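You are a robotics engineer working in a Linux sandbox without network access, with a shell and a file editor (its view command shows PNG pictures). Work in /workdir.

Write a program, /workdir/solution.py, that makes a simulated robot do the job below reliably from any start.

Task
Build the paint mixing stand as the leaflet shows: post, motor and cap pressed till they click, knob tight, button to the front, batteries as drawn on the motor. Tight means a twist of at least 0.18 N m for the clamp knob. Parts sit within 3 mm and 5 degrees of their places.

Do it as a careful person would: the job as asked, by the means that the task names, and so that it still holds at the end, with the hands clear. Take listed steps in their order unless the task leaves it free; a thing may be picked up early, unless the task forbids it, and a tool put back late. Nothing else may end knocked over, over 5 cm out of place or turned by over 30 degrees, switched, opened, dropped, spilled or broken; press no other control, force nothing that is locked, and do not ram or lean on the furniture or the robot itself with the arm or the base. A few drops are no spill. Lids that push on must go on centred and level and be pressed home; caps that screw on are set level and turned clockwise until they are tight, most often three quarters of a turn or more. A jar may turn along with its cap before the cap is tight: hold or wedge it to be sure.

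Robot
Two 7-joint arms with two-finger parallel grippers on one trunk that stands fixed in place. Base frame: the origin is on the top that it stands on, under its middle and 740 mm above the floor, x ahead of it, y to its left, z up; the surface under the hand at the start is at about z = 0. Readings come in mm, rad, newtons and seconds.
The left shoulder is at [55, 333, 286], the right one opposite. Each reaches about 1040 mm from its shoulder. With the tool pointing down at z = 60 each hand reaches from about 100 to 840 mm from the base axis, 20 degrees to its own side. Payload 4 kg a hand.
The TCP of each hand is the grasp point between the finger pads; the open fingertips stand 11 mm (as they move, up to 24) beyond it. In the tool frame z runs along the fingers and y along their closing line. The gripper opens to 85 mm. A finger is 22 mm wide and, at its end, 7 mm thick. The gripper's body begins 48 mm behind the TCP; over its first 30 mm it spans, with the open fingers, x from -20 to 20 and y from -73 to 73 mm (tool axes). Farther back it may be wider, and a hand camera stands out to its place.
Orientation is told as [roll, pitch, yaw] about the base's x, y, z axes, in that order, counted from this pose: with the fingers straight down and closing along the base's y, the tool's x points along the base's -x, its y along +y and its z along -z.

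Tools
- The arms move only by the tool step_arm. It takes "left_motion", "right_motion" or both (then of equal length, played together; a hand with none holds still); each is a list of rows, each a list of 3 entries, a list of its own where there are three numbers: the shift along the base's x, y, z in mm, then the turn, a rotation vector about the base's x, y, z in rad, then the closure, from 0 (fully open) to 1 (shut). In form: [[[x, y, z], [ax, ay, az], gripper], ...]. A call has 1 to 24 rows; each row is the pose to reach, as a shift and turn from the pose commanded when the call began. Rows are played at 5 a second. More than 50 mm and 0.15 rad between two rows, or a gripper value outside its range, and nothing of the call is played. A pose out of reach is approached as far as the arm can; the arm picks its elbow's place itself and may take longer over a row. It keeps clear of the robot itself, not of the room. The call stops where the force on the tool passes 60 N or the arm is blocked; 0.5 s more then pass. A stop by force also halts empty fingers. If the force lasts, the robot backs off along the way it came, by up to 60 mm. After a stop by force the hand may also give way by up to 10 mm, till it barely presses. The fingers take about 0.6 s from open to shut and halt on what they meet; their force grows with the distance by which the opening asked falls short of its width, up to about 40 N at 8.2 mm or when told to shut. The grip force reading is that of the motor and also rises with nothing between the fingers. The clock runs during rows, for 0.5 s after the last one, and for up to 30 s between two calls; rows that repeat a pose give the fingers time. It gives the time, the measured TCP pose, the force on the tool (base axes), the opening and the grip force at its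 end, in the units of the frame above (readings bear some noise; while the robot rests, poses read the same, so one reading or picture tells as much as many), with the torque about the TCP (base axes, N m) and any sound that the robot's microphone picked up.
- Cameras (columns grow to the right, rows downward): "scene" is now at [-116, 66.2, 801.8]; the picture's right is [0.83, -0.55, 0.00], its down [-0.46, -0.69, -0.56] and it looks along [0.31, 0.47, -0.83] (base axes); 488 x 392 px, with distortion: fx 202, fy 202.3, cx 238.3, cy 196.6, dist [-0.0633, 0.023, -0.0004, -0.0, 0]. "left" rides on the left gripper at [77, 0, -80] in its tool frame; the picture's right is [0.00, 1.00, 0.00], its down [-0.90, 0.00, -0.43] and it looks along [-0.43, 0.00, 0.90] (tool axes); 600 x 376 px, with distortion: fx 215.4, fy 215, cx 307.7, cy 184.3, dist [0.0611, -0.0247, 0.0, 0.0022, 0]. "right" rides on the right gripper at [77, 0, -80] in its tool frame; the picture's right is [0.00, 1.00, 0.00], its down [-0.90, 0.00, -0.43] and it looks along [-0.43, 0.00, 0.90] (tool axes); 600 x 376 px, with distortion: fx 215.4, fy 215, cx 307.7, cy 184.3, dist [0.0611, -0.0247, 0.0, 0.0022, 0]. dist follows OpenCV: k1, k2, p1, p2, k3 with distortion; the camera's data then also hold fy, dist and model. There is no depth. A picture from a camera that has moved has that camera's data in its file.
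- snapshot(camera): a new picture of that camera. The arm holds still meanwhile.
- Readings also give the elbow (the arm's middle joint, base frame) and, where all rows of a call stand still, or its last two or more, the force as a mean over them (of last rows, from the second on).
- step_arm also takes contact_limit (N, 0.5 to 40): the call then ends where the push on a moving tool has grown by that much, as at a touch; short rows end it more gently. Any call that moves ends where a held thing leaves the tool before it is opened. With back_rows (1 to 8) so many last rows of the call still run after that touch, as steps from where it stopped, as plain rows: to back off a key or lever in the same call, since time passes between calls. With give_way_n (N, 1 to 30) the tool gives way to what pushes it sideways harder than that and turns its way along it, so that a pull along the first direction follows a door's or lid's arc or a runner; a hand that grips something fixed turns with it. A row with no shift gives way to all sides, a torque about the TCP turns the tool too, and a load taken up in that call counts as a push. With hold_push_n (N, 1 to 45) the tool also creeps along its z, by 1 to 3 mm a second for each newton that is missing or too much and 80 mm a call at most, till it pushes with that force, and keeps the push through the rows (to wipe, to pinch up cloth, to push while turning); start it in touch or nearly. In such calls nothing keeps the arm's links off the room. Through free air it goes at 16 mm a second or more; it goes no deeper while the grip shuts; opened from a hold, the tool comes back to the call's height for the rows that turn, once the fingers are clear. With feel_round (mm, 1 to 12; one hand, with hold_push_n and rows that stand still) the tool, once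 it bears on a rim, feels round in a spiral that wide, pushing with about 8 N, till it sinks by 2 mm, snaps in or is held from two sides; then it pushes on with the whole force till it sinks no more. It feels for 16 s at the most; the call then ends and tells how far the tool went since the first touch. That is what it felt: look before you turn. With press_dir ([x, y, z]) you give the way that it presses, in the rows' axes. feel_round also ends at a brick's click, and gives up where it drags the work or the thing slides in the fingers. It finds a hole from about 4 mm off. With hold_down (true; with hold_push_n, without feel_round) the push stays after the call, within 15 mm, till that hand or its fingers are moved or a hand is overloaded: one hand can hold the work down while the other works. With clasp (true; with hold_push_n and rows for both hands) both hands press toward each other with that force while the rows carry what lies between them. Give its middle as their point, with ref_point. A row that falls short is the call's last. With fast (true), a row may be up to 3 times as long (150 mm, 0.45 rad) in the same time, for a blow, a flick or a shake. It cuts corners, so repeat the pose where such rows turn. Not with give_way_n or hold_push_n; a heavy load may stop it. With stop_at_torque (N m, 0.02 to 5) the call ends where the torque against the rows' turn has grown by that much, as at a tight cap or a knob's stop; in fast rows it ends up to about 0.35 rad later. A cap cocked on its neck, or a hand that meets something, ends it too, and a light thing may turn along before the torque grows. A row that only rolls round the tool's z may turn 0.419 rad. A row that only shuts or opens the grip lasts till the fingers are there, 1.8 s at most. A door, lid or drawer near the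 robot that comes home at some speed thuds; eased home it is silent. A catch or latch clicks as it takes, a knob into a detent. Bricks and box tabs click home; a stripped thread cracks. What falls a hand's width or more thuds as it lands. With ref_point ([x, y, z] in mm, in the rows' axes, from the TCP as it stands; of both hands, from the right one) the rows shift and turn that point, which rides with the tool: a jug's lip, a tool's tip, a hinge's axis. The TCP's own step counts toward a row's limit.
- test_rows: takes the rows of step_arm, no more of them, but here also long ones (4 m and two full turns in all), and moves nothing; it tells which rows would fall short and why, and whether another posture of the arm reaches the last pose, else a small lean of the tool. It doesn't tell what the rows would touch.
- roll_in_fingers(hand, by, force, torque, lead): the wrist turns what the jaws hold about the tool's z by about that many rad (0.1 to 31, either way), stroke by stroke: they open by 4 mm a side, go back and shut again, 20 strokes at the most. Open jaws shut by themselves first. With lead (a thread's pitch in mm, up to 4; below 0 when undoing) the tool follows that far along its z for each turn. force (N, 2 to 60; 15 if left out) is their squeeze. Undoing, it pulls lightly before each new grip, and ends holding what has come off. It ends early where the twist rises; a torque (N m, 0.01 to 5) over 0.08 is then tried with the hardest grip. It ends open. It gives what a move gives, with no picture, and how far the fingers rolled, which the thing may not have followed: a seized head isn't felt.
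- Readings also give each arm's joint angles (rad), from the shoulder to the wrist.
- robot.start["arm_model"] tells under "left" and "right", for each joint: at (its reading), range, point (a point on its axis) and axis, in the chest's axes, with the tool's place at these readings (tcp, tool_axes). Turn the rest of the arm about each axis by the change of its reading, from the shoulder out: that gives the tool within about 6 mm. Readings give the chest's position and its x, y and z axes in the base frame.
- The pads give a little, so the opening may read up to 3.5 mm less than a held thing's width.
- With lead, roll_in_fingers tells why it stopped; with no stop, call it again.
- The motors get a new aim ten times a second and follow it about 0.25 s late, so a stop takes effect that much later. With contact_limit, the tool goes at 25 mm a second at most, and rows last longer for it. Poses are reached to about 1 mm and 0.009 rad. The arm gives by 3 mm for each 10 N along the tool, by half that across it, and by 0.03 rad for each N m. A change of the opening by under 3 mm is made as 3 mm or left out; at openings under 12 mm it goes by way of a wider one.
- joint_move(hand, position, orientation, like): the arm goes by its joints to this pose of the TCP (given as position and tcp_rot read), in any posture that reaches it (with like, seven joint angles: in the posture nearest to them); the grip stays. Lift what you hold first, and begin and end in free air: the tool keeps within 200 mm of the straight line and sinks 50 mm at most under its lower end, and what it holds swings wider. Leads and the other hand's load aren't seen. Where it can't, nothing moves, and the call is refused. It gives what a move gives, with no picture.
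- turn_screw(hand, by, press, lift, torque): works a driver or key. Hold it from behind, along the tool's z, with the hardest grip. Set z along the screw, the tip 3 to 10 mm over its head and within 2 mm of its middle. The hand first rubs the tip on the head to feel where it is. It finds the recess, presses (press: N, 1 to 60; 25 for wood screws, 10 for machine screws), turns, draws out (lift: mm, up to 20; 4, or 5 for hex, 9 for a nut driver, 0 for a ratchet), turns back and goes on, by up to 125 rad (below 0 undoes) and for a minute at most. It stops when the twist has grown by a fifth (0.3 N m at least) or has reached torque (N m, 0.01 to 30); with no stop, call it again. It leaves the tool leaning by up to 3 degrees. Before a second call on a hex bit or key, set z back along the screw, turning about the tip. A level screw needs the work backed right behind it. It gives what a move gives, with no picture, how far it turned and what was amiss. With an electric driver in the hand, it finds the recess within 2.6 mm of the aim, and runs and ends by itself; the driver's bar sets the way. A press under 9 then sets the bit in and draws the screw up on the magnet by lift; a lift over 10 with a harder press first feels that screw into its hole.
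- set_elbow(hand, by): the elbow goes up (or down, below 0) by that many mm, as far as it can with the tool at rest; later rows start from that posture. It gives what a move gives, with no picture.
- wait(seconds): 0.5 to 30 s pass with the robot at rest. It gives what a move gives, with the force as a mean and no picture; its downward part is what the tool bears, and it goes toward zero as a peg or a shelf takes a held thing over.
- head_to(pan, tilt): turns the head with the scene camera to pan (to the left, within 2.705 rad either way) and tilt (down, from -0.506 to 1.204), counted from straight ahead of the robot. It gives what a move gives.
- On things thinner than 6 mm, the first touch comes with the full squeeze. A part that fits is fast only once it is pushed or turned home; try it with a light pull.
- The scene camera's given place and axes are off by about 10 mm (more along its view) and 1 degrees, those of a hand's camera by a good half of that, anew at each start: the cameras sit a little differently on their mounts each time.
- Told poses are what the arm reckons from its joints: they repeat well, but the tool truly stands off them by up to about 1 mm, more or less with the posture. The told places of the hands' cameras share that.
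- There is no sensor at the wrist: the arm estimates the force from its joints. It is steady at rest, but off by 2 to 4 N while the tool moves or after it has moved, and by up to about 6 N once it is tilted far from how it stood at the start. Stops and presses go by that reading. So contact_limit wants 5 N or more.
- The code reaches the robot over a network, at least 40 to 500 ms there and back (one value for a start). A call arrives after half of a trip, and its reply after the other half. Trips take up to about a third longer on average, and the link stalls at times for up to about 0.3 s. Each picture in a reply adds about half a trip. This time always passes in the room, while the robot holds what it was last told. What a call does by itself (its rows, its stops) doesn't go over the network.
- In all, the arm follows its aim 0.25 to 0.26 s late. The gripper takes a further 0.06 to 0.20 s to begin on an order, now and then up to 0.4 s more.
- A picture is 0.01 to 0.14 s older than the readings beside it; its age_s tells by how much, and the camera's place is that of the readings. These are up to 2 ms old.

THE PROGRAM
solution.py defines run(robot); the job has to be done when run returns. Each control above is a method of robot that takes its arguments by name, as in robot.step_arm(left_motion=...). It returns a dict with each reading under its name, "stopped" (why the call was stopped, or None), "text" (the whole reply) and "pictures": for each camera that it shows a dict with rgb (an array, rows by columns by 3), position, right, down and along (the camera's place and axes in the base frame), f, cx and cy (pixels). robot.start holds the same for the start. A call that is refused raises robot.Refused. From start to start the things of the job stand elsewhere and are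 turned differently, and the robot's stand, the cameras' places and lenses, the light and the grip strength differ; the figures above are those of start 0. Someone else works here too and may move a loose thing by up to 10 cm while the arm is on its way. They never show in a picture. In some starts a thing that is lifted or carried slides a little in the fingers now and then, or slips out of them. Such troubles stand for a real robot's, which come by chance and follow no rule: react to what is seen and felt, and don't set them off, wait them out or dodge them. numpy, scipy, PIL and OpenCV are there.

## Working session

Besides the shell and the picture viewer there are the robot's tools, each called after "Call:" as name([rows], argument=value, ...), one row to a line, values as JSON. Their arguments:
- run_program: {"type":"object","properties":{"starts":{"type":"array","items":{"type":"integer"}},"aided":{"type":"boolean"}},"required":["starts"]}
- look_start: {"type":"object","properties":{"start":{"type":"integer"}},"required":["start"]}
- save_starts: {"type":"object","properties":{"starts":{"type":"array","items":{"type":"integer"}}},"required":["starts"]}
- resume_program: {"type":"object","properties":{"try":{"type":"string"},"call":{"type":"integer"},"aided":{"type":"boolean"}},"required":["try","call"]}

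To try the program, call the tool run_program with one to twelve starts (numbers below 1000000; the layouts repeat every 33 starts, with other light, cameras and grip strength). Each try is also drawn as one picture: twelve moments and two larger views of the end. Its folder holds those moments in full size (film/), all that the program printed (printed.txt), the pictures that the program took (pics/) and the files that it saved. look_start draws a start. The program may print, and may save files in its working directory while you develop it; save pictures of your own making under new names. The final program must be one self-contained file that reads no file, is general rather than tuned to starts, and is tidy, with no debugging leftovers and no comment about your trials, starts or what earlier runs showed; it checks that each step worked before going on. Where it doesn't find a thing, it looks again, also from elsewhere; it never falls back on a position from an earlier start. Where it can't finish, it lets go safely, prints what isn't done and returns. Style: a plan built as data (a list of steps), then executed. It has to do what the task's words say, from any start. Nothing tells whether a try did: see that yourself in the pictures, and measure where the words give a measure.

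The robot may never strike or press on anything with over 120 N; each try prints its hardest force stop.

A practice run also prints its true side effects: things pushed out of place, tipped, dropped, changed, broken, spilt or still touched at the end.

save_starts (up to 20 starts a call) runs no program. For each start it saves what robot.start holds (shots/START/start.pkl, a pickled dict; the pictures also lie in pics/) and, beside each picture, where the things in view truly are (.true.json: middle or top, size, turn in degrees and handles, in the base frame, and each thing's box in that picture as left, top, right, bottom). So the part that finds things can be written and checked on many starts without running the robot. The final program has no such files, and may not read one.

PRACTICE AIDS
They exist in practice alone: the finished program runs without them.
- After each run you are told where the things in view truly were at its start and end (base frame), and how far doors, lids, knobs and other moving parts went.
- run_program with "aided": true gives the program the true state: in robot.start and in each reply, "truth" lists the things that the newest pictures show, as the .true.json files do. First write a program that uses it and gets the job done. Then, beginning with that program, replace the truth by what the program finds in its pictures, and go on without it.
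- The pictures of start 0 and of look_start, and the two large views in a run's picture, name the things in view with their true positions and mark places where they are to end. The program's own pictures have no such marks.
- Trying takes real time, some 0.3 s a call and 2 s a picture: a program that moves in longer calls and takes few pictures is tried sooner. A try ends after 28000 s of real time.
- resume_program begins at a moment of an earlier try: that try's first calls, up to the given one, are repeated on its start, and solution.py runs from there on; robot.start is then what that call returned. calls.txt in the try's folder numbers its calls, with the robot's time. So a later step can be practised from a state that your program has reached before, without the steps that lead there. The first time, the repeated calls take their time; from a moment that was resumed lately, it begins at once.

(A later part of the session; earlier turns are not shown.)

```bash
cd /workdir; tail -c 4500 dev/list.txt | head -70; cat > dev/mont.py <<'E'
import sys,cv2,numpy as np
def mont(files,out,cols=2,scale=1.0,label=True):
    ims=[cv2.imread(f) if isinstance(f,str) else f for f in files]
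    ims=[cv2.resize(i,None,fx=scale,fy=scale,interpolation=cv2.INTER_CUBIC if scale>1 else cv2.INTER_AREA) for i in ims]
    h=max(i.shape[0] for i in ims);w=max(i.shape[1] for i in ims)
    rows=(len(ims)+cols-1)//cols
    M=np.zeros((rows*h,cols*w,3),np.uint8)
    for k,i in enumerate(ims):
        r,c=divmod(k,cols);M[r*h:r*h+i.shape[0],c*w:c*w+i.shape[1]]=i
        if label and isinstance(files[k],str): cv2.putText(M,files[k][-28:],(c*w+3,r*h+12),0,0.4,(0,255,255),1)
    cv2.imwrite(out,M)
if __name__=='__main__':
    mont(sys.argv[4:],sys.argv[1],int(sys.argv[2]),float(sys.argv[3]))
E
python3 dev/mont.py dev/m.png 3 1.2 shots/{1,4,8,12,13,22}/pics/000_scene.png; python3 dev/mont.py dev/m2.png 2 1.4 shots/{1,4,8,12,13,22}/pics/000_left.png
```

```text
    32 [277.0, 128.0, 74.0] [140.0, 60.0, 148.0] -93.0 0 [0.0, 148.0] {}
canvas peg 44
    0 [185.0, 5.0, 15.0] [24.0, 24.0, 29.0] -90.0 0 [0.0, 29.0] {}
    1 [185.0, -240.0, 15.0] [24.0, 24.0, 29.0] -90.0 0 [0.0, 29.0] {}
    2 [185.0, -240.0, 15.0] [24.0, 24.0, 29.0] -90.0 0 [0.0, 29.0] {}
    3 [185.0, -240.0, 15.0] [24.0, 24.0, 29.0] -90.0 0 [0.0, 29.0] {}
thrust ring 2
    0 [195.0, -55.0, 6.0] [36.0, 34.0, 12.0] -90.0 0 [0.0, 12.0] {}
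    5 [195.0, -55.0, 6.0] [36.0, 34.0, 12.0] -90.0 0 [0.0, 12.0] {}
mixer leaflet 28
    1 [554.0, 115.0, 133.0] [420.0, 193.0, 265.0] -94.0 0 [0.0, 265.0] {}
    2 [544.0, 58.0, 133.0] [420.0, 193.0, 265.0] -80.0 0 [0.0, 265.0] {}
    3 [531.0, 90.0, 133.0] [420.0, 193.0, 265.0] -79.0 0 [0.0, 265.0] {}
    4 [575.0, 192.0, 133.0] [420.0, 193.0, 265.0] -92.0 0 [0.0, 265.0] {}
    6 [555.0, 106.0, 133.0] [420.0, 193.0, 265.0] -88.0 0 [0.0, 265.0] {}
    7 [569.0, 120.0, 133.0] [420.0, 193.0, 265.0] -90.0 0 [0.0, 265.0] {}
    8 [571.0, 290.0, 133.0] [420.0, 193.0, 265.0] -89.0 0 [0.0, 265.0] {}
    9 [569.0, 120.0, 133.0] [420.0, 193.0, 265.0] -90.0 0 [0.0, 265.0] {}
    10 [571.0, 140.0, 133.0] [420.0, 193.0, 265.0] -91.0 0 [0.0, 265.0] {}
    12 [532.0, 145.0, 133.0] [420.0, 193.0, 265.0] -90.0 0 [0.0, 265.0] {}
    13 [571.0, 9.0, 133.0] [420.0, 193.0, 265.0] -94.0 0 [0.0, 265.0] {}
    14 [574.0, 128.0, 133.0] [420.0, 193.0, 265.0] -91.0 0 [0.0, 265.0] {}
    15 [541.0, 145.0, 133.0] [420.0, 193.0, 265.0] -101.0 0 [0.0, 265.0] {}
    16 [494.0, 66.0, 133.0] [420.0, 193.0, 265.0] -93.0 0 [0.0, 265.0] {}
    17 [565.0, 254.0, 133.0] [420.0, 193.0, 265.0] -95.0 0 [0.0, 265.0] {}
    19 [567.0, 59.0, 133.0] [420.0, 193.0, 265.0] -86.0 0 [0.0, 265.0] {}
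    20 [567.0, 268.0, 133.0] [420.0, 193.0, 265.0] -85.0 0 [0.0, 265.0] {}
    21 [568.0, 183.0, 133.0] [420.0, 193.0, 265.0] -91.0 0 [0.0, 265.0] {}
    22 [549.0, 91.0, 133.0] [420.0, 193.0, 265.0] -89.0 0 [0.0, 265.0] {}
    23 [497.0, 20.0, 133.0] [420.0, 193.0, 265.0] -87.0 0 [0.0, 265.0] {}
    24 [545.0, 92.0, 133.0] [420.0, 193.0, 265.0] -91.0 0 [0.0, 265.0] {}
    25 [580.0, 150.0, 133.0] [420.0, 193.0, 265.0] -91.0 0 [0.0, 265.0] {}
    26 [566.0, 130.0, 133.0] [420.0, 193.0, 265.0] -90.0 0 [0.0, 265.0] {}
    27 [573.0, 239.0, 133.0] [420.0, 193.0, 265.0] -89.0 0 [0.0, 265.0] {}
    28 [569.0, 120.0, 133.0] [420.0, 193.0, 265.0] -90.0 0 [0.0, 265.0] {}
    29 [569.0, 120.0, 133.0] [420.0, 193.0, 265.0] -90.0 0 [0.0, 265.0] {}
    30 [571.0, 171.0, 133.0] [420.0, 193.0, 265.0] -88.0 0 [0.0, 265.0] {}
    32 [576.0, 379.0, 133.0] [420.0, 193.0, 265.0] -89.0 0 [0.0, 265.0] {}
mixer stand base 26
    1 [295.0, 124.0, 24.0] [185.0, 112.0, 48.0] -90.0 0 [0.0, 48.0] {}
    2 [295.0, 124.0, 24.0] [185.0, 112.0, 48.0] -90.0 0 [0.0, 48.0] {}
    3 [295.0, 124.0, 24.0] [185.0, 112.0, 48.0] -90.0 0 [0.0, 48.0] {}
    4 [295.0, 225.0, 24.0] [185.0, 112.0, 48.0] -90.0 0 [0.0, 48.0] {}
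    6 [295.0, 124.0, 24.0] [185.0, 112.0, 48.0] -90.0 0 [0.0, 48.0] {}
    7 [295.0, 125.0, 24.0] [185.0, 112.0, 48.0] -90.0 0 [0.0, 48.0] {}
    8 [295.0, 324.0, 24.0] [185.0, 112.0, 48.0] -90.0 0 [0.0, 48.0] {}
    9 [295.0, 124.0, 24.0] [185.0, 112.0, 48.0] -90.0 0 [0.0, 48.0] {}
    10 [295.0, 125.0, 24.0] [185.0, 112.0, 48.0] -90.0 0 [0.0, 48.0] {}
    12 [245.0, 174.0, 24.0] [185.0, 112.0, 48.0] -90.0 0 [0.0, 48.0] {}
    13 [295.0, 124.0, 24.0] [185.0, 112.0, 48.0] -90.0 0 [0.0, 48.0] {}
    14 [295.0, 124.0, 24.0] [185.0, 112.0, 48.0] -90.0 0 [0.0, 48.0] {}
    16 [295.0, 124.0, 24.0] [185.0, 112.0, 48.0] -90.0 0 [0.0, 48.0] {}
    17 [295.0, 325.0, 24.0] [185.0, 112.0, 48.0] -90.0 0 [0.0, 48.0] {}
    19 [295.0, 124.0, 24.0] [185.0, 112.0, 48.0] -90.0 0 [0.0, 48.0] {}
    20 [295.0, 324.0, 24.0] [185.0, 112.0, 48.0] -90.0 0 [0.0, 48.0] {}
    21 [295.0, 124.0, 24.0] [185.0, 112.0, 48.0] -90.0 0 [0.0, 48.0] {}
    22 [295.0, 124.0, 24.0] [185.0, 112.0, 48.0] -90.0 0 [0.0, 48.0] {}
    23 [245.0, 125.0, 24.0] [185.0, 112.0, 48.0] -90.0 0 [0.0, 48.0] {}
    24 [295.0, 124.0, 24.0] [185.0, 112.0, 48.0] -90.0 0 [0.0, 48.0] {}
    25 [295.0, 125.0, 24.0] [185.0, 112.0, 48.0] -90.0 0 [0.0, 48.0] {}
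    26 [295.0, 125.0, 24.0] [185.0, 112.0, 48.0] -90.0 0 [0.0, 48.0] {}
    27 [295.0, 224.0, 24.0] [185.0, 112.0, 48.0] -90.0 0 [0.0, 48.0] {}
    28 [295.0, 125.0, 24.0] [185.0, 112.0, 48.0] -90.0 0 [0.0, 48.0] {}
    29 [295.0, 124.0, 24.0] [185.0, 112.0, 48.0] -90.0 0 [0.0, 48.0] {}
    30 [295.0, 124.0, 24.0] [185.0, 112.0, 48.0] -90.0 0 [0.0, 48.0] {}
```

View /workdir/dev/m.png

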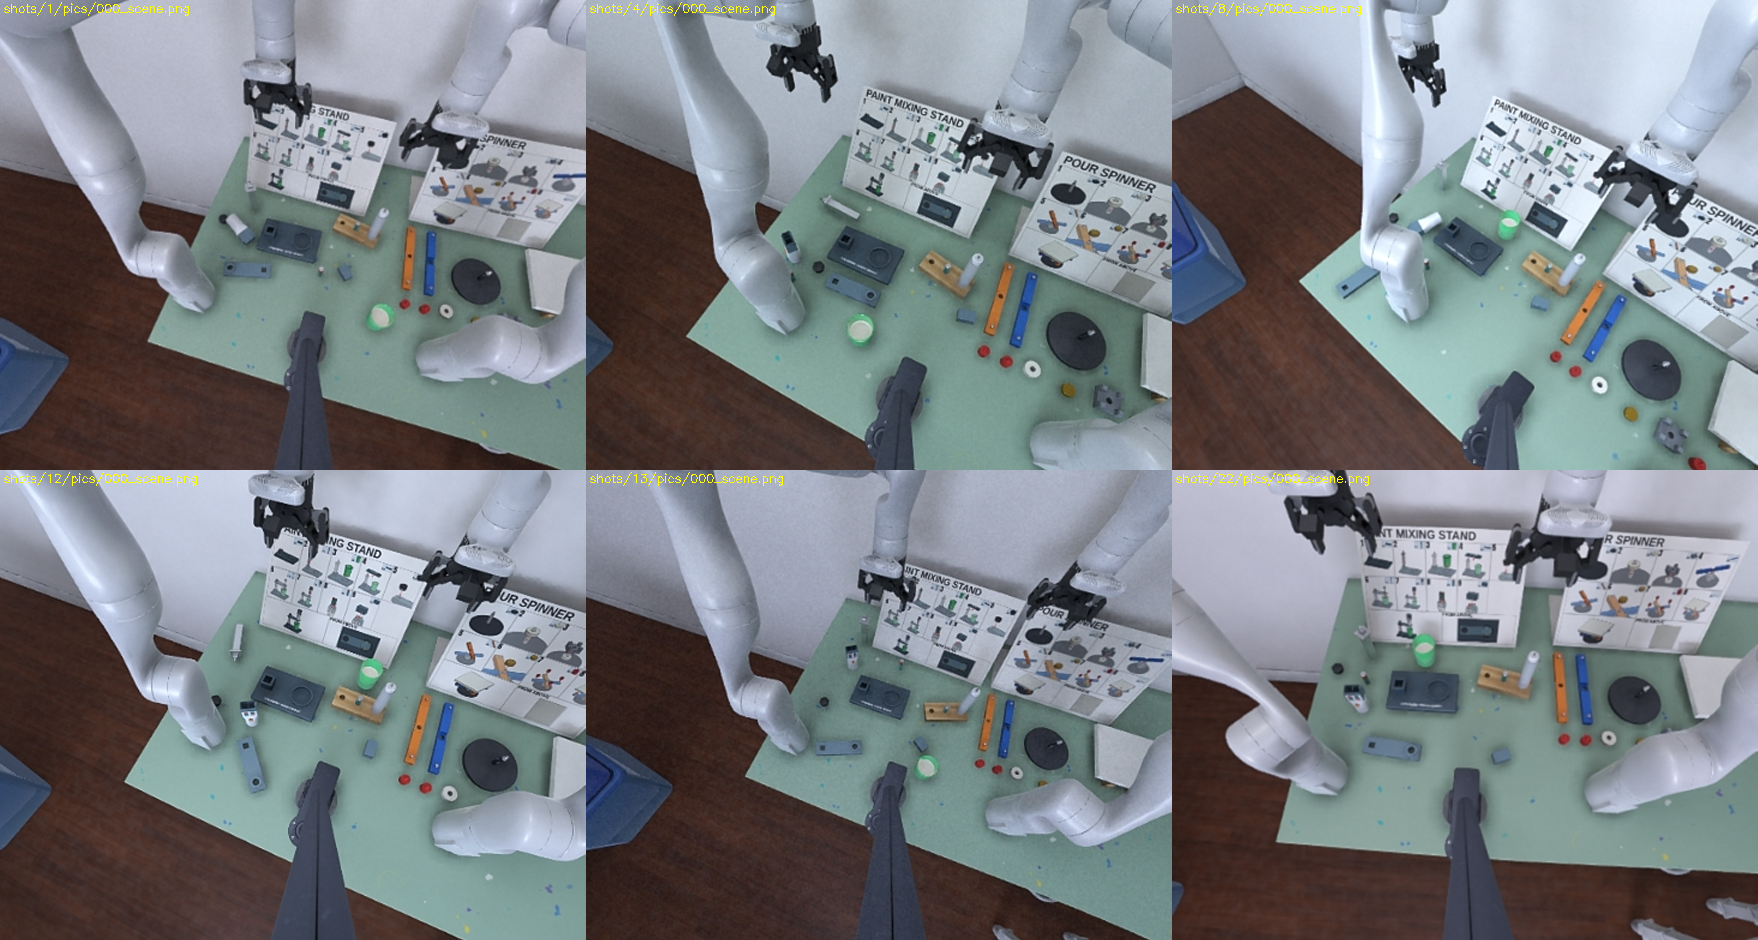

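View /workdir/dev/m2.png

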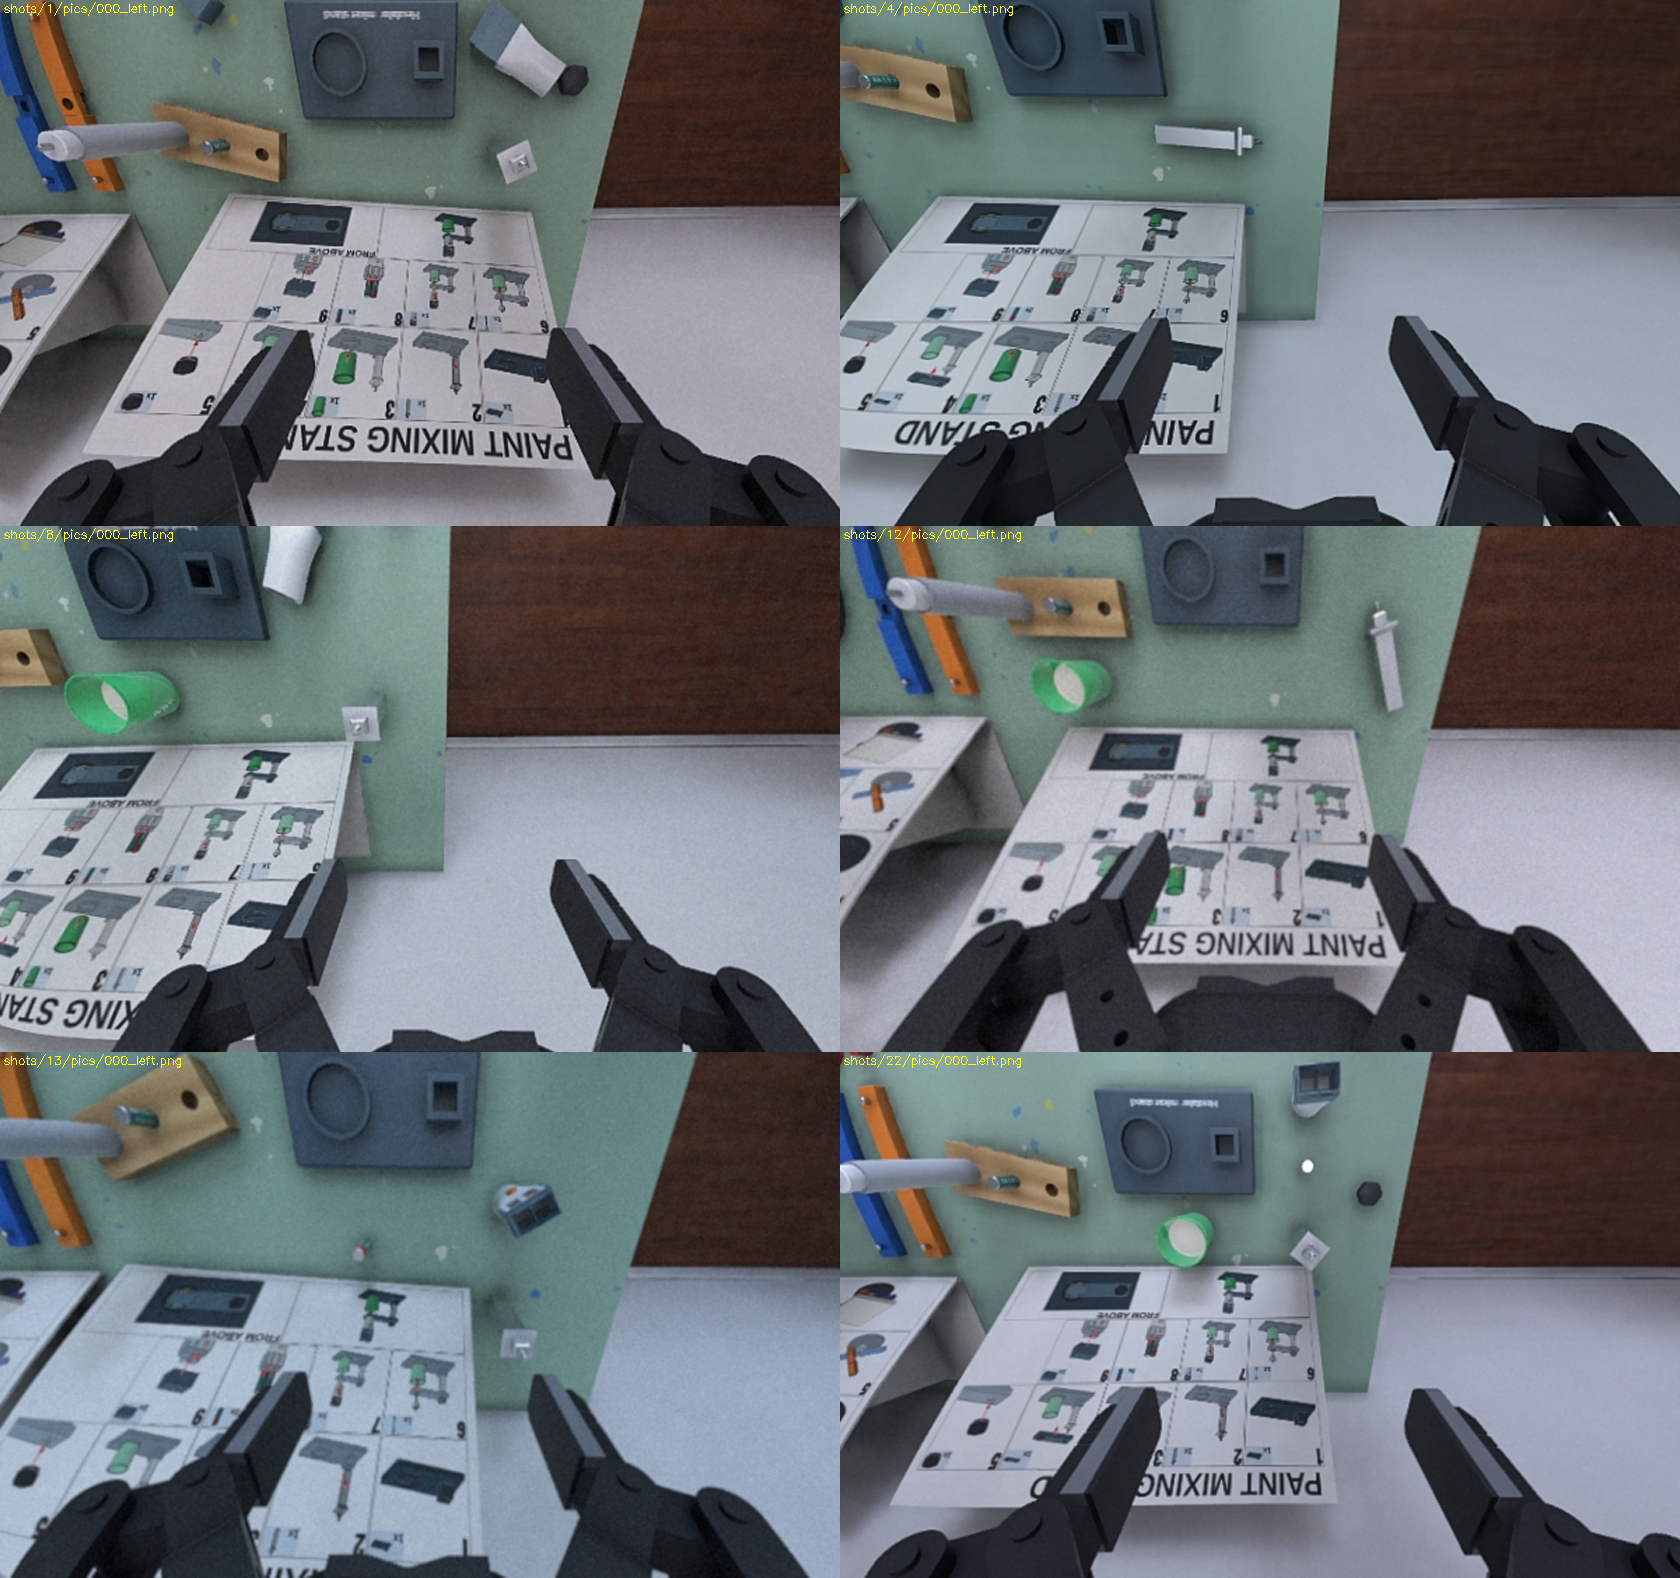

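```bash
cd /workdir; cat > dev/xlib.py <<'E'
import numpy as np, cv2, pickle, json, time, os
from scipy.spatial.transform import Rotation as Rot
R0=np.diag([-1.,1,-1])
def rpy2R(r): return Rot.from_euler('xyz',r).as_matrix()@R0
def R2rpy(R): return Rot.from_matrix(R@R0.T).as_euler('xyz')
def RR(roll=0,pitch=0,yaw=0): return rpy2R(np.radians([roll,pitch,yaw]))
CAM_P=np.array([77.,0,-80]); CAM_A=np.array([-0.4305,0,0.9026])
class X:
    def __init__(s,robot):
        s.r=robot; s.last=robot.start; s.g={'left':0.,'right':0.}; s.n=0; s.shots=[]
    def pose(s,h): return np.array(s.last[h+'_position']),rpy2R(s.last[h+'_tcp_rot'])
    def show(s,h,tag=''):
        l=s.last
        print(tag,'t',l['time'],h,l[h+'_position'],np.round(np.degrees(l[h+'_tcp_rot']),1),'F',l[h+'_ft_force'],'T',l[h+'_ft_torque'],'w',l[h+'_width'],l[h+'_finger_force'],'stop',l['stopped'],'q',l[h+'_joint angles'])
    def go(s,h,p=None,R=None,g=None,step=45,ang=0.14,**kw):
        if g is not None: s.g[h]=g
        for it in range(6):
            p0,Rc=s.pose(h)
            d=(np.array(p,float)-p0) if p is not None else np.zeros(3)
            w=Rot.from_matrix(R@Rc.T).as_rotvec() if R is not None else np.zeros(3)
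            n=max(1,int(np.ceil(max(np.linalg.norm(d)/step,np.linalg.norm(w)/ang))))
            rows=[[list(map(float,d*k/n)),list(map(float,w*k/n)),s.g[h]] for k in range(1,min(n,24)+1)]
            s.last=s.r.step_arm(**{h+'_motion':rows},**kw)
            if n<=24 or s.last['stopped']: break
        return s.last
    def snap(s,h,tag=''):
        r=s.r.snapshot(camera=h); p=r['pictures'][h]
        d=dict(p); d['tag']=tag; d['hand']=h
        if h!='scene': d['tcp'],d['R']=s.pose(h)
        d['truth']=r.get('truth')
        s.shots.append(d); return d
    def view(s,h,target,R,dist,off=(0,0,0)):
        cam=np.array(target,float)-R@CAM_A*dist
        s.go(h,cam-R@CAM_P+np.array(off),R)
    def save(s,name='shots.pkl'):
        pickle.dump(s.shots,open(name,'wb'))
E
cat > dev/e1.py <<'E'
def run(robot):
    x=X(robot)
    print(robot.start.keys()); print(robot.start.get('truth'))
    r=x.go('right',[330,-330,380]); print(r['text']); print(list(r['pictures']))
    # leaflet
    R=RR(0,-20,0)
    x.go('left',[380,200,350],R); x.show('left')
    x.snap('left')
    for z,xx in((205,578),(135,537),(65,497)):
        for y in (240,115,-10):
            c=np.array([xx+(y-115)*0.07,y,z])
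            cam=c-R@CAM_A*150
            x.go('left',cam-R@CAM_P+[0,0,0],R); x.show('left')
            x.snap('left',f'leaf{z}_{y}')
    x.go('left',[380,200,350],RR()); x.show('left')
    x.save()
E
cat dev/xlib.py dev/e1.py > solution.py
```

```text
(no output)
```

```bash
cd /workdir; sed -i 's/R=RR(0,-20,0)/R=RR(0,-30,0)/; s/CAM_A\*150/CAM_A*165/' dev/e1.py; cat dev/xlib.py dev/e1.py > solution.py
```

```text
(no output)
```

Call:
run_program(starts=[1], aided=true)

```text
start 1: the program ran to its end; ended at 33 s after 22 calls; force stops 0; side effects: none; picture: runs/003_start1/film.png
truly, at the start (base frame, mm): green mixing beaker middle [119.0, -166.0, 39.0], turned -75.0 degrees; mixer arm middle [168.0, 220.0, 10.0], turned 103.0 degrees; long whisk middle [369.0, -117.0, 101.0], turned -103.0 degrees; red-tipped battery middle [213.0, 9.0, 25.0], turned -68.0 degrees; red-tipped battery middle [381.0, -67.0, 31.0], turned -103.0 degrees; square post middle [389.0, 273.0, 68.0], turned -64.0 degrees; clamp knob middle [313.0, 354.0, 10.0], turned -98.0 degrees; mixer motor middle [287.0, 283.0, 19.0], turned -33.0 degrees; battery cap middle [233.0, -60.0, 12.0], turned 40.0 degrees; whisk holder middle [379.0, -71.0, 74.0], turned -103.0 degrees; mixer leaflet middle [554.0, 115.0, 133.0], turned -94.0 degrees; orange spinner arm middle [335.0, -240.0, 13.0], turned 0.0 degrees; blue spinner arm middle [335.0, -305.0, 13.0], turned 0.0 degrees; mixer stand base middle [295.0, 124.0, 24.0], turned -90.0 degrees; spinner leaflet middle [569.0, -440.0, 133.0], turned -90.0 degrees; canvas peg middle [185.0, -240.0, 15.0], turned -90.0 degrees
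truly, at the end (base frame, mm): green mixing beaker middle [119.0, -166.0, 39.0], turned -75.0 degrees; mixer arm middle [168.0, 220.0, 10.0], turned 103.0 degrees; long whisk middle [369.0, -117.0, 101.0], turned -103.0 degrees; red-tipped battery middle [213.0, 9.0, 25.0], turned -68.0 degrees; red-tipped battery middle [381.0, -67.0, 31.0], turned -103.0 degrees; square post middle [389.0, 273.0, 68.0], turned -64.0 degrees; clamp knob middle [313.0, 354.0, 10.0], turned -98.0 degrees; mixer motor middle [287.0, 283.0, 19.0], turned -33.0 degrees; battery cap middle [233.0, -60.0, 12.0], turned 40.0 degrees; mixer leaflet middle [554.0, 115.0, 133.0], turned -94.0 degrees; mixer stand base middle [295.0, 124.0, 24.0], turned -90.0 degrees; blue spinner arm middle [335.0, -305.0, 13.0], turned 0.0 degrees; orange spinner arm middle [335.0, -240.0, 13.0], turned 0.0 degrees; spinner base middle [310.0, -440.0, 40.0], turned -90.0 degrees; spinner leaflet middle [569.0, -440.0, 133.0], turned -90.0 degrees; canvas peg middle [185.0, -295.0, 15.0], turned -90.0 degrees
left_width: 85.1
left_finger_force: 0.0
left_joint angles: [-0.129, 0.244, -0.66, 1.492, 0.15, 1.459, 2.608]
left_elbow: [157.2, 349.0, 694.8]
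right_position: [329.6, -329.7, 380.0]
right_tcp_rot: [0.0, 0.0, 0.0]
right_ft_force: [-1.8, -0.2, -2.7]
right_ft_torque: [0.05, -0.34, 0.03]
right_width: 85.1
right_finger_force: 0.1
right_joint angles: [0.543, -0.134, 0.466, 1.735, 0.059, 1.527, 3.058]
right_elbow: [16.9, -363.0, 702.9]
right joints allow a turn about the tool's z of: [6.109, 0.0]
chest position: [-0.0, 0.1, 285.8]
chest axes: [[1.0, 0.0, 0.0], [0.0, 1.0, 0.0], [0.0, 0.0, 1.0]]
head pan, tilt: [0.267, 1.079]
[]
 t 6.1 left [379.8, 199.6, 350.2] [  0.1 -29.9  -0.2] F [-0.8, -1.1, -0.6] T [0.09, -0.05, 0.19] w 85.1 0.1 stop None q [-0.199, -0.281, -0.611, 2.03, 0.066, 0.867, 2.681]
 t 9.2 left [556.9, 240.9, 267.5] [ -0.3 -30.1   0.6] F [-1.2, -1.1, -1.5] T [0.06, -0.26, 0.23] w 85.1 0.1 stop None q [-0.225, 0.251, -0.583, 1.899, 0.543, 0.585, 2.436]
 t 11.9 left [549.5, 115.8, 268.0] [  0.1 -30.1  -0.2] F [-0.3, -0.8, 0.0] T [0.06, 0.13, 0.09] w 85.1 0.1 stop None q [0.159, 0.347, -0.545, 1.768, 0.731, 0.761, 2.046]
 t 13.8 left [539.5, -11.5, 267.3] [  0.4 -30.   -0.3] F [0.5, -0.4, -0.2] T [-0.03, 0.15, 0.13] w 85.1 0.1 stop None q [0.476, 0.513, -0.522, 1.522, 0.82, 0.976, 1.831]
 t 17.1 left [517.1, 239.7, 197.2] [ -0.5 -30.1   0.1] F [-0.1, -0.6, 0.0] T [0.03, 0.05, 0.17] w 85.1 0.0 stop None q [-0.094, 0.276, -0.454, 2.138, 0.857, 0.358, 2.075]
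 t 19.3 left [507.7, 114.8, 198.3] [  0.  -30.1   0.3] F [-0.5, -1.1, -0.6] T [0.12, 0.06, 0.23] w 85.1 0.1 stop None q [0.297, 0.37, -0.436, 1.991, 0.955, 0.592, 1.707]
 t 22.1 left [498.9, -7.8, 197.6] [  0.1 -29.9  -0.3] F [-1.2, -1.0, -0.5] T [0.04, -0.2, 0.25] w 85.1 0.0 stop None q [0.553, 0.529, -0.461, 1.74, 0.948, 0.817, 1.581]
 t 25.0 left [476.7, 239.5, 127.8] [ -0.1 -29.9   0.2] F [0.2, -0.4, -0.9] T [0.16, -0.03, 0.14] w 85.1 0.0 stop None q [0.161, 0.363, -0.211, 2.346, 1.817, 0.248, 1.038]
 t 26.9 left [467.2, 114.2, 128.1] [  0.2 -29.9   0.2] F [0.0, 0.1, -1.2] T [-0.16, 0.04, 0.05] w 85.1 0.1 stop None q [0.466, 0.456, -0.318, 2.175, 1.358, 0.49, 1.185]
 t 28.9 left [459.4, -9.3, 126.7] [  0.3 -29.9  -0.3] F [-1.7, -0.5, -0.6] T [0.0, -0.15, 0.27] w 85.1 0.1 stop None q [0.66, 0.607, -0.407, 1.899, 1.164, 0.719, 1.243]
 t 32.6 left [379.5, 199.1, 350.5] [-0.4 -0.3 -0.1] F [-1.2, -1.1, 0.0] T [0.15, -0.21, 0.19] w 85.1 0.0 stop None q [-0.403, 0.147, -0.902, 1.618, 0.113, 1.424, 2.634]
```

```bash
cd /workdir; ls -R runs/003_start1 | head -60; head -c 5000 runs/003_start1/printed.txt; cat runs/003_start1/calls.txt | head
```

```text
runs/003_start1:
calls.txt
film
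film.png
pics
printed.txt
shots.pkl
solution.py

runs/003_start1/film:
00_0s.png
01_6s.png
02_6s.png
03_12s.png
04_12s.png
05_17s.png
06_17s.png
07_22s.png
08_22s.png
09_29s.png
10_29s.png
11_33s.png

runs/003_start1/pics:
000_left.json
000_left.png
000_right.json
000_right.png
000_scene.json
000_scene.png
004_left.json
004_left.png
006_left.json
006_left.png
009_left.json
009_left.png
011_left.json
011_left.png
014_left.json
014_left.png
016_left.json
016_left.png
018_left.json
018_left.png
021_left.json
021_left.png
023_left.json
023_left.png
026_left.json
026_left.png
dict_keys(['stopped', 'text', 'time', 'left_position', 'left_tcp_rot', 'left_ft_force', 'left_ft_torque', 'left_width', 'left_finger_force', 'left_joint angles', 'left_elbow', 'right_position', 'right_tcp_rot', 'right_ft_force', 'right_ft_torque', 'right_width', 'right_finger_force', 'right_joint angles', 'right_elbow', 'chest position', 'chest axes', 'head pan, tilt', 'truth', 'pictures', 'arm_model'])
[{'name': 'green mixing beaker', 'centre': [119.0, -166.0, 39.0], 'size': [59.0, 58.0, 78.0], 'yaw': -75.0, 'tilt': 0, 'foot_top_z': [0.0, 78.0]}, {'name': 'mixer arm', 'centre': [168.0, 220.0, 10.0], 'size': [141.0, 42.0, 20.0], 'yaw': 103.0, 'tilt': 0, 'foot_top_z': [0.0, 20.0]}, {'name': 'long whisk', 'centre': [369.0, -117.0, 101.0], 'size': [23.0, 23.0, 142.0], 'yaw': -103.0, 'tilt': 0, 'foot_top_z': [30.0, 172.0]}, {'name': 'red-tipped battery', 'centre': [213.0, 9.0, 25.0], 'size': [14.0, 14.0, 50.0], 'yaw': -68.0, 'tilt': 0, 'foot_top_z': [0.0, 50.0]}, {'name': 'red-tipped battery', 'centre': [381.0, -67.0, 31.0], 'size': [14.0, 14.0, 50.0], 'yaw': -103.0, 'tilt': 180, 'foot_top_z': [6.0, 56.0]}, {'name': 'square post', 'centre': [389.0, 273.0, 68.0], 'size': [32.0, 32.0, 136.0], 'yaw': -64.0, 'tilt':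 0, 'foot_top_z': [0.0, 136.0]}, {'name': 'clamp knob', 'centre': [313.0, 354.0, 10.0], 'size': [30.0, 30.0, 19.0], 'yaw': -98.0, 'tilt': 0, 'foot_top_z': [0.0, 19.0]}, {'name': 'mixer motor', 'centre': [287.0, 283.0, 19.0], 'size': [42.0, 38.0, 102.0], 'yaw': -33.0, 'tilt': 99, 'foot_top_z': [-8.0, 45.0]}, {'name': 'battery cap', 'centre': [233.0, -60.0, 12.0], 'size': [42.0, 26.0, 24.0], 'yaw': 40.0, 'tilt': 0, 'foot_top_z': [0.0, 25.0]}, {'name': 'whisk holder', 'centre': [379.0, -71.0, 74.0], 'size': [140.0, 60.0, 148.0], 'yaw': -103.0, 'tilt': 0, 'foot_top_z': [0.0, 148.0]}, {'name': 'mixer leaflet', 'centre': [554.0, 115.0, 133.0], 'size': [420.0, 193.0, 265.0], 'yaw': -94.0, 'tilt': 0, 'foot_top_z': [0.0, 265.0]}, {'name': 'orange spinner arm', 'centre': [335.0, -240.0, 13.0], 'size': [208.0, 24.0, 26.0], 'yaw': 0.0, 'tilt': 0, 'foot_top_z': [0.0, 26.0]}, {'name': 'blue spinner arm', 'centre': [335.0, -305.0, 13.0], 'size': [208.0, 24.0, 26.0], 'yaw': 0.0, 'tilt': 0, 'foot_top_z': [0.0, 26.0]}, {'name': 'mixer stand base', 'centre': [295.0, 124.0, 24.0], 'size': [185.0, 112.0, 48.0], 'yaw': -90.0, 'tilt': 0, 'foot_top_z': [0.0, 48.0]}, {'name': 'spinner leaflet', 'centre': [569.0, -440.0, 133.0], 'size': [420.0, 193.0, 265.0], 'yaw': -90.0, 'tilt': 0, 'foot_top_z': [0.0, 265.0]}, {'name': 'canvas peg', 'centre': [185.0, -240.0, 15.0], 'size': [24.0, 24.0, 29.0], 'yaw': -90.0, 'tilt': 0, 'foot_top_z': [0.0, 29.0]}]
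time: 3.8
left_position: [421.2, 185.0, 350.3]
left_tcp_rot: [0.002, 0.004, 0.0]
left_ft_force: [0.2, 0.0, 0.1]
left_ft_torque: [-0.04, -0.01, 0.0]
left_width: 85.1
left_finger_force: 0.0
left_joint angles: [-0.129, 0.244, -0.66, 1.492, 0.15, 1.459, 2.608]
left_elbow: [157.2, 349.0, 694.8]
right_position: [329.6, -329.7, 380.0]
right_tcp_rot: [0.0, 0.0, 0.0]
right_ft_force: [-1.8, -0.2, -2.7]
right_ft_torque: [0.05, -0.34, 0.03]
right_width: 85.1
right_finger_force: 0.1
right_joint angles: [0.543, -0.134, 0.466, 1.735, 0.059, 1.527, 3.058]
right_elbow: [16.9, -363.0, 702.9]
right joints allow a turn about the tool's z of: [6.109, 0.0]
chest position: [-0.0, 0.1, 285.8]
chest axes: [[1.0, 0.0, 0.0], [0.0, 1.0, 0.0], [0.0, 0.0, 1.0]]
head pan, tilt: [0.267, 1.079]
[]
 t 6.1 left [379.8, 199.6, 350.2] [  0.1 -29.9  -0.2] F [-0.8, -1.1, -0.6] T [0.09, -0.05, 0.19] w 85.1 0.1 stop None q [-0.199, -0.281, -0.611, 2.03, 0.066, 0.867, 2.681]
 t 9.2 left [556.9, 240.9, 267.5] [ -0.3 -30.1   0.6] F [-1.2, -1.1, -1.5] T [0.06, -0.26, 0.23] w 85.1 0.1 stop None q [-0.225, 0.251, -0.583, 1.899, 0.543, 0.585, 2.436]
 t 11.9 left [549.5, 115.8, 268.0] [  0.1 -30.1  -0.2] F [-0.3, -0.8, 0.0] T [0.06, 0.13, 0.09] w 85.1 0.1 stop None q [0.159, 0.347, -0.545, 1.768, 0.731, 0.761, 2.046]
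 t 13.8 left [539.5, -11.5, 267.3] [  0.4 -30.   -0.3] F [0.5, -0.4, -0.2] T [-0.03, 0.15, 0.13] w 85.1 0.1 stop None q [0.476, 0.513, -0.522, 1.522, 0.82, 0.976, 1.831]
 t 17.1 left [517.1, 239.7, 197.2] [ -0.5 -30.1   0.1] F [-0.1, -0.6, 0.0] T [0.03, 0.05, 0.17] w 85.1 0.0 stop None q [-0.094, 0.276, -0.454, 2.138, 0.857, 0.358, 2.075]
 t 19.3 left [507.7, 114.8, 198.3] [  0.  -30.1   0.3] F [-0.5, -1.1, -0.6] T [0.12, 0.06, 0.23] w 85.1 0.1 stop None q [0.297, 0.37, -0.436, 1.991, 0.955, 0.592, 1.707]
 t 22.1 left [498.9, -7.8, 197.6] [  0.1 -29.9  -0.3] F [-1.2, -1.0, -0.5] T [0.04, -0.2, 0.25] w 85.1 0.0 stop None q [0.553, 0.529, -0.461, 1.74, 0.948, 0.817, 1.581]
 t 25.0 left [476.7, 239.5, 127.8] [ -0.1 -29.9   0.2] F [0.2, -0.4, -0.9] T [0.16, -0.03, 0.14] w 85.1 0.0 stop None q [0.161, 0.363, -0.211, 2.346, 1.817, 0.248, 1.038]
 t 26.9 left [467.2, 114.2, 128.1] [  0.2 -29.9   0.2] F [0.0, 0.1, -1.2] T [-0.16, 0.04, 0.05] w 85.1 0.1 stop None q [0.466, 0.456, -0.318, 2.175, 1.358, 0.49, 1.185]
 t 28.9 left [459.1 3.8 s step_arm
2 6.1 s step_arm
3 6.5 s snapshot
4 9.2 s step_arm
5 9.6 s snapshot
6 11.9 s step_arm
7 12.2 s snapshot
8 13.8 s step_arm
9 14.2 s snapshot
10 17.1 s step_arm
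```

View /workdir/runs/003_start1/film.png

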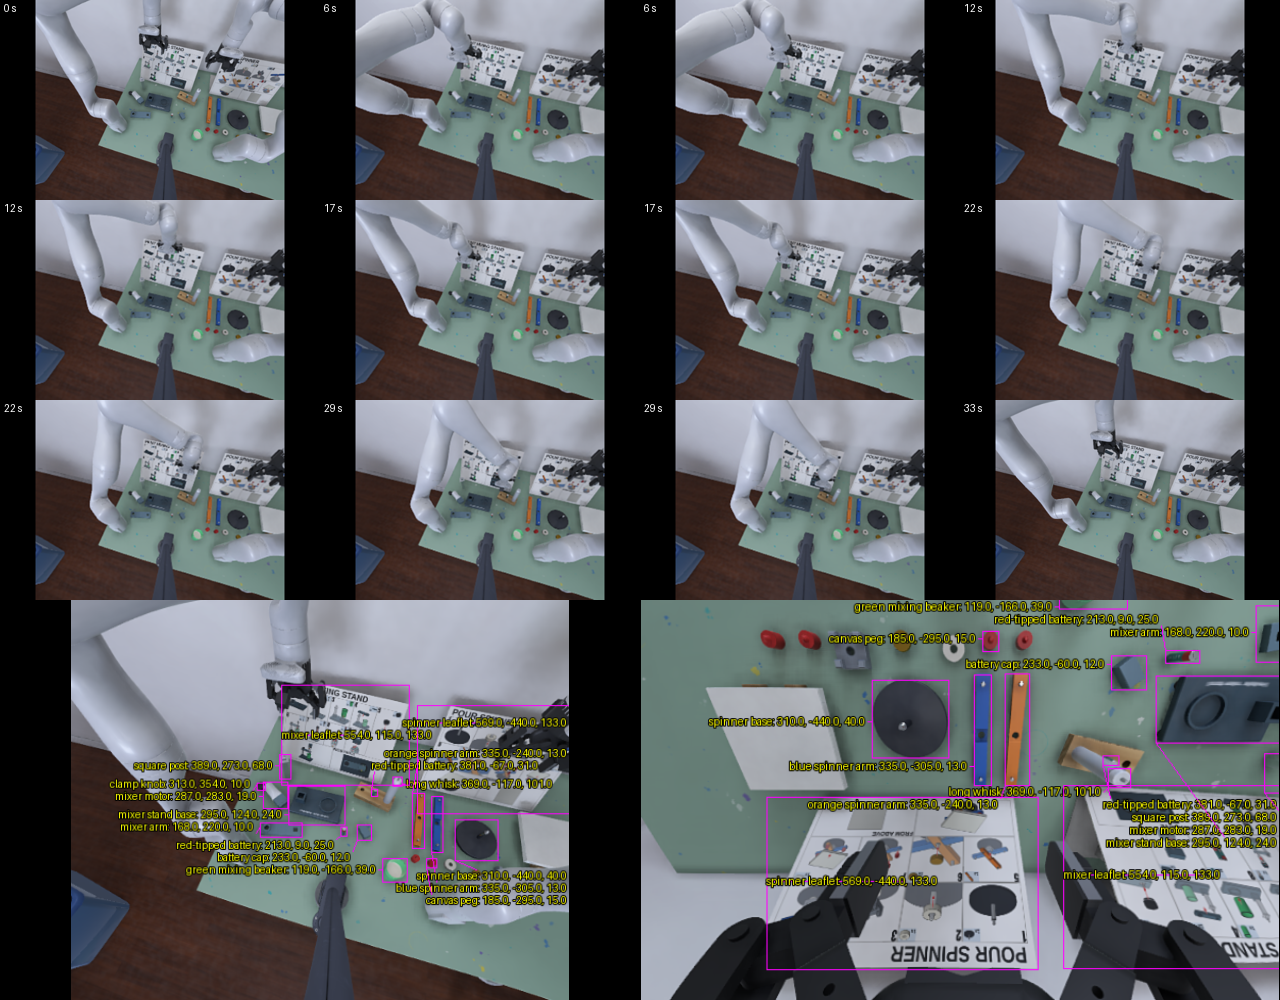

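```bash
cd /workdir; cat > dev/sh.py <<'E'
import sys,pickle,cv2,numpy as np
sys.path.insert(0,'dev')
from mont import mont
# usage: sh.py run idx,idx,... cols scale [rot] [crop x0,y0,x1,y1]
S=pickle.load(open(sys.argv[1]+'/shots.pkl','rb'))
idx=[int(i) for i in sys.argv[2].split(',')] if sys.argv[2]!='all' else range(len(S))
ims=[]
for i in idx:
    im=np.ascontiguousarray(S[i]['rgb'][:,:,::-1])
    if len(sys.argv)>6:
        a=list(map(int,sys.argv[6].split(',')));im=im[a[1]:a[3],a[0]:a[2]]
    if len(sys.argv)>5 and sys.argv[5]=='1': im=im[::-1,::-1]
    im=cv2.resize(im,None,fx=float(sys.argv[4]),fy=float(sys.argv[4]),interpolation=cv2.INTER_CUBIC)
    cv2.putText(im,f"{i} {S[i]['tag']}",(3,14),0,0.5,(0,255,255),1)
    ims.append(im)
mont(ims,'dev/m.png',int(sys.argv[3]))
E
python3 dev/sh.py runs/003_start1 1,2,3,4,5,6,7,8 2 1.6 1 0,0,600,290
```

```text
(no output)
```

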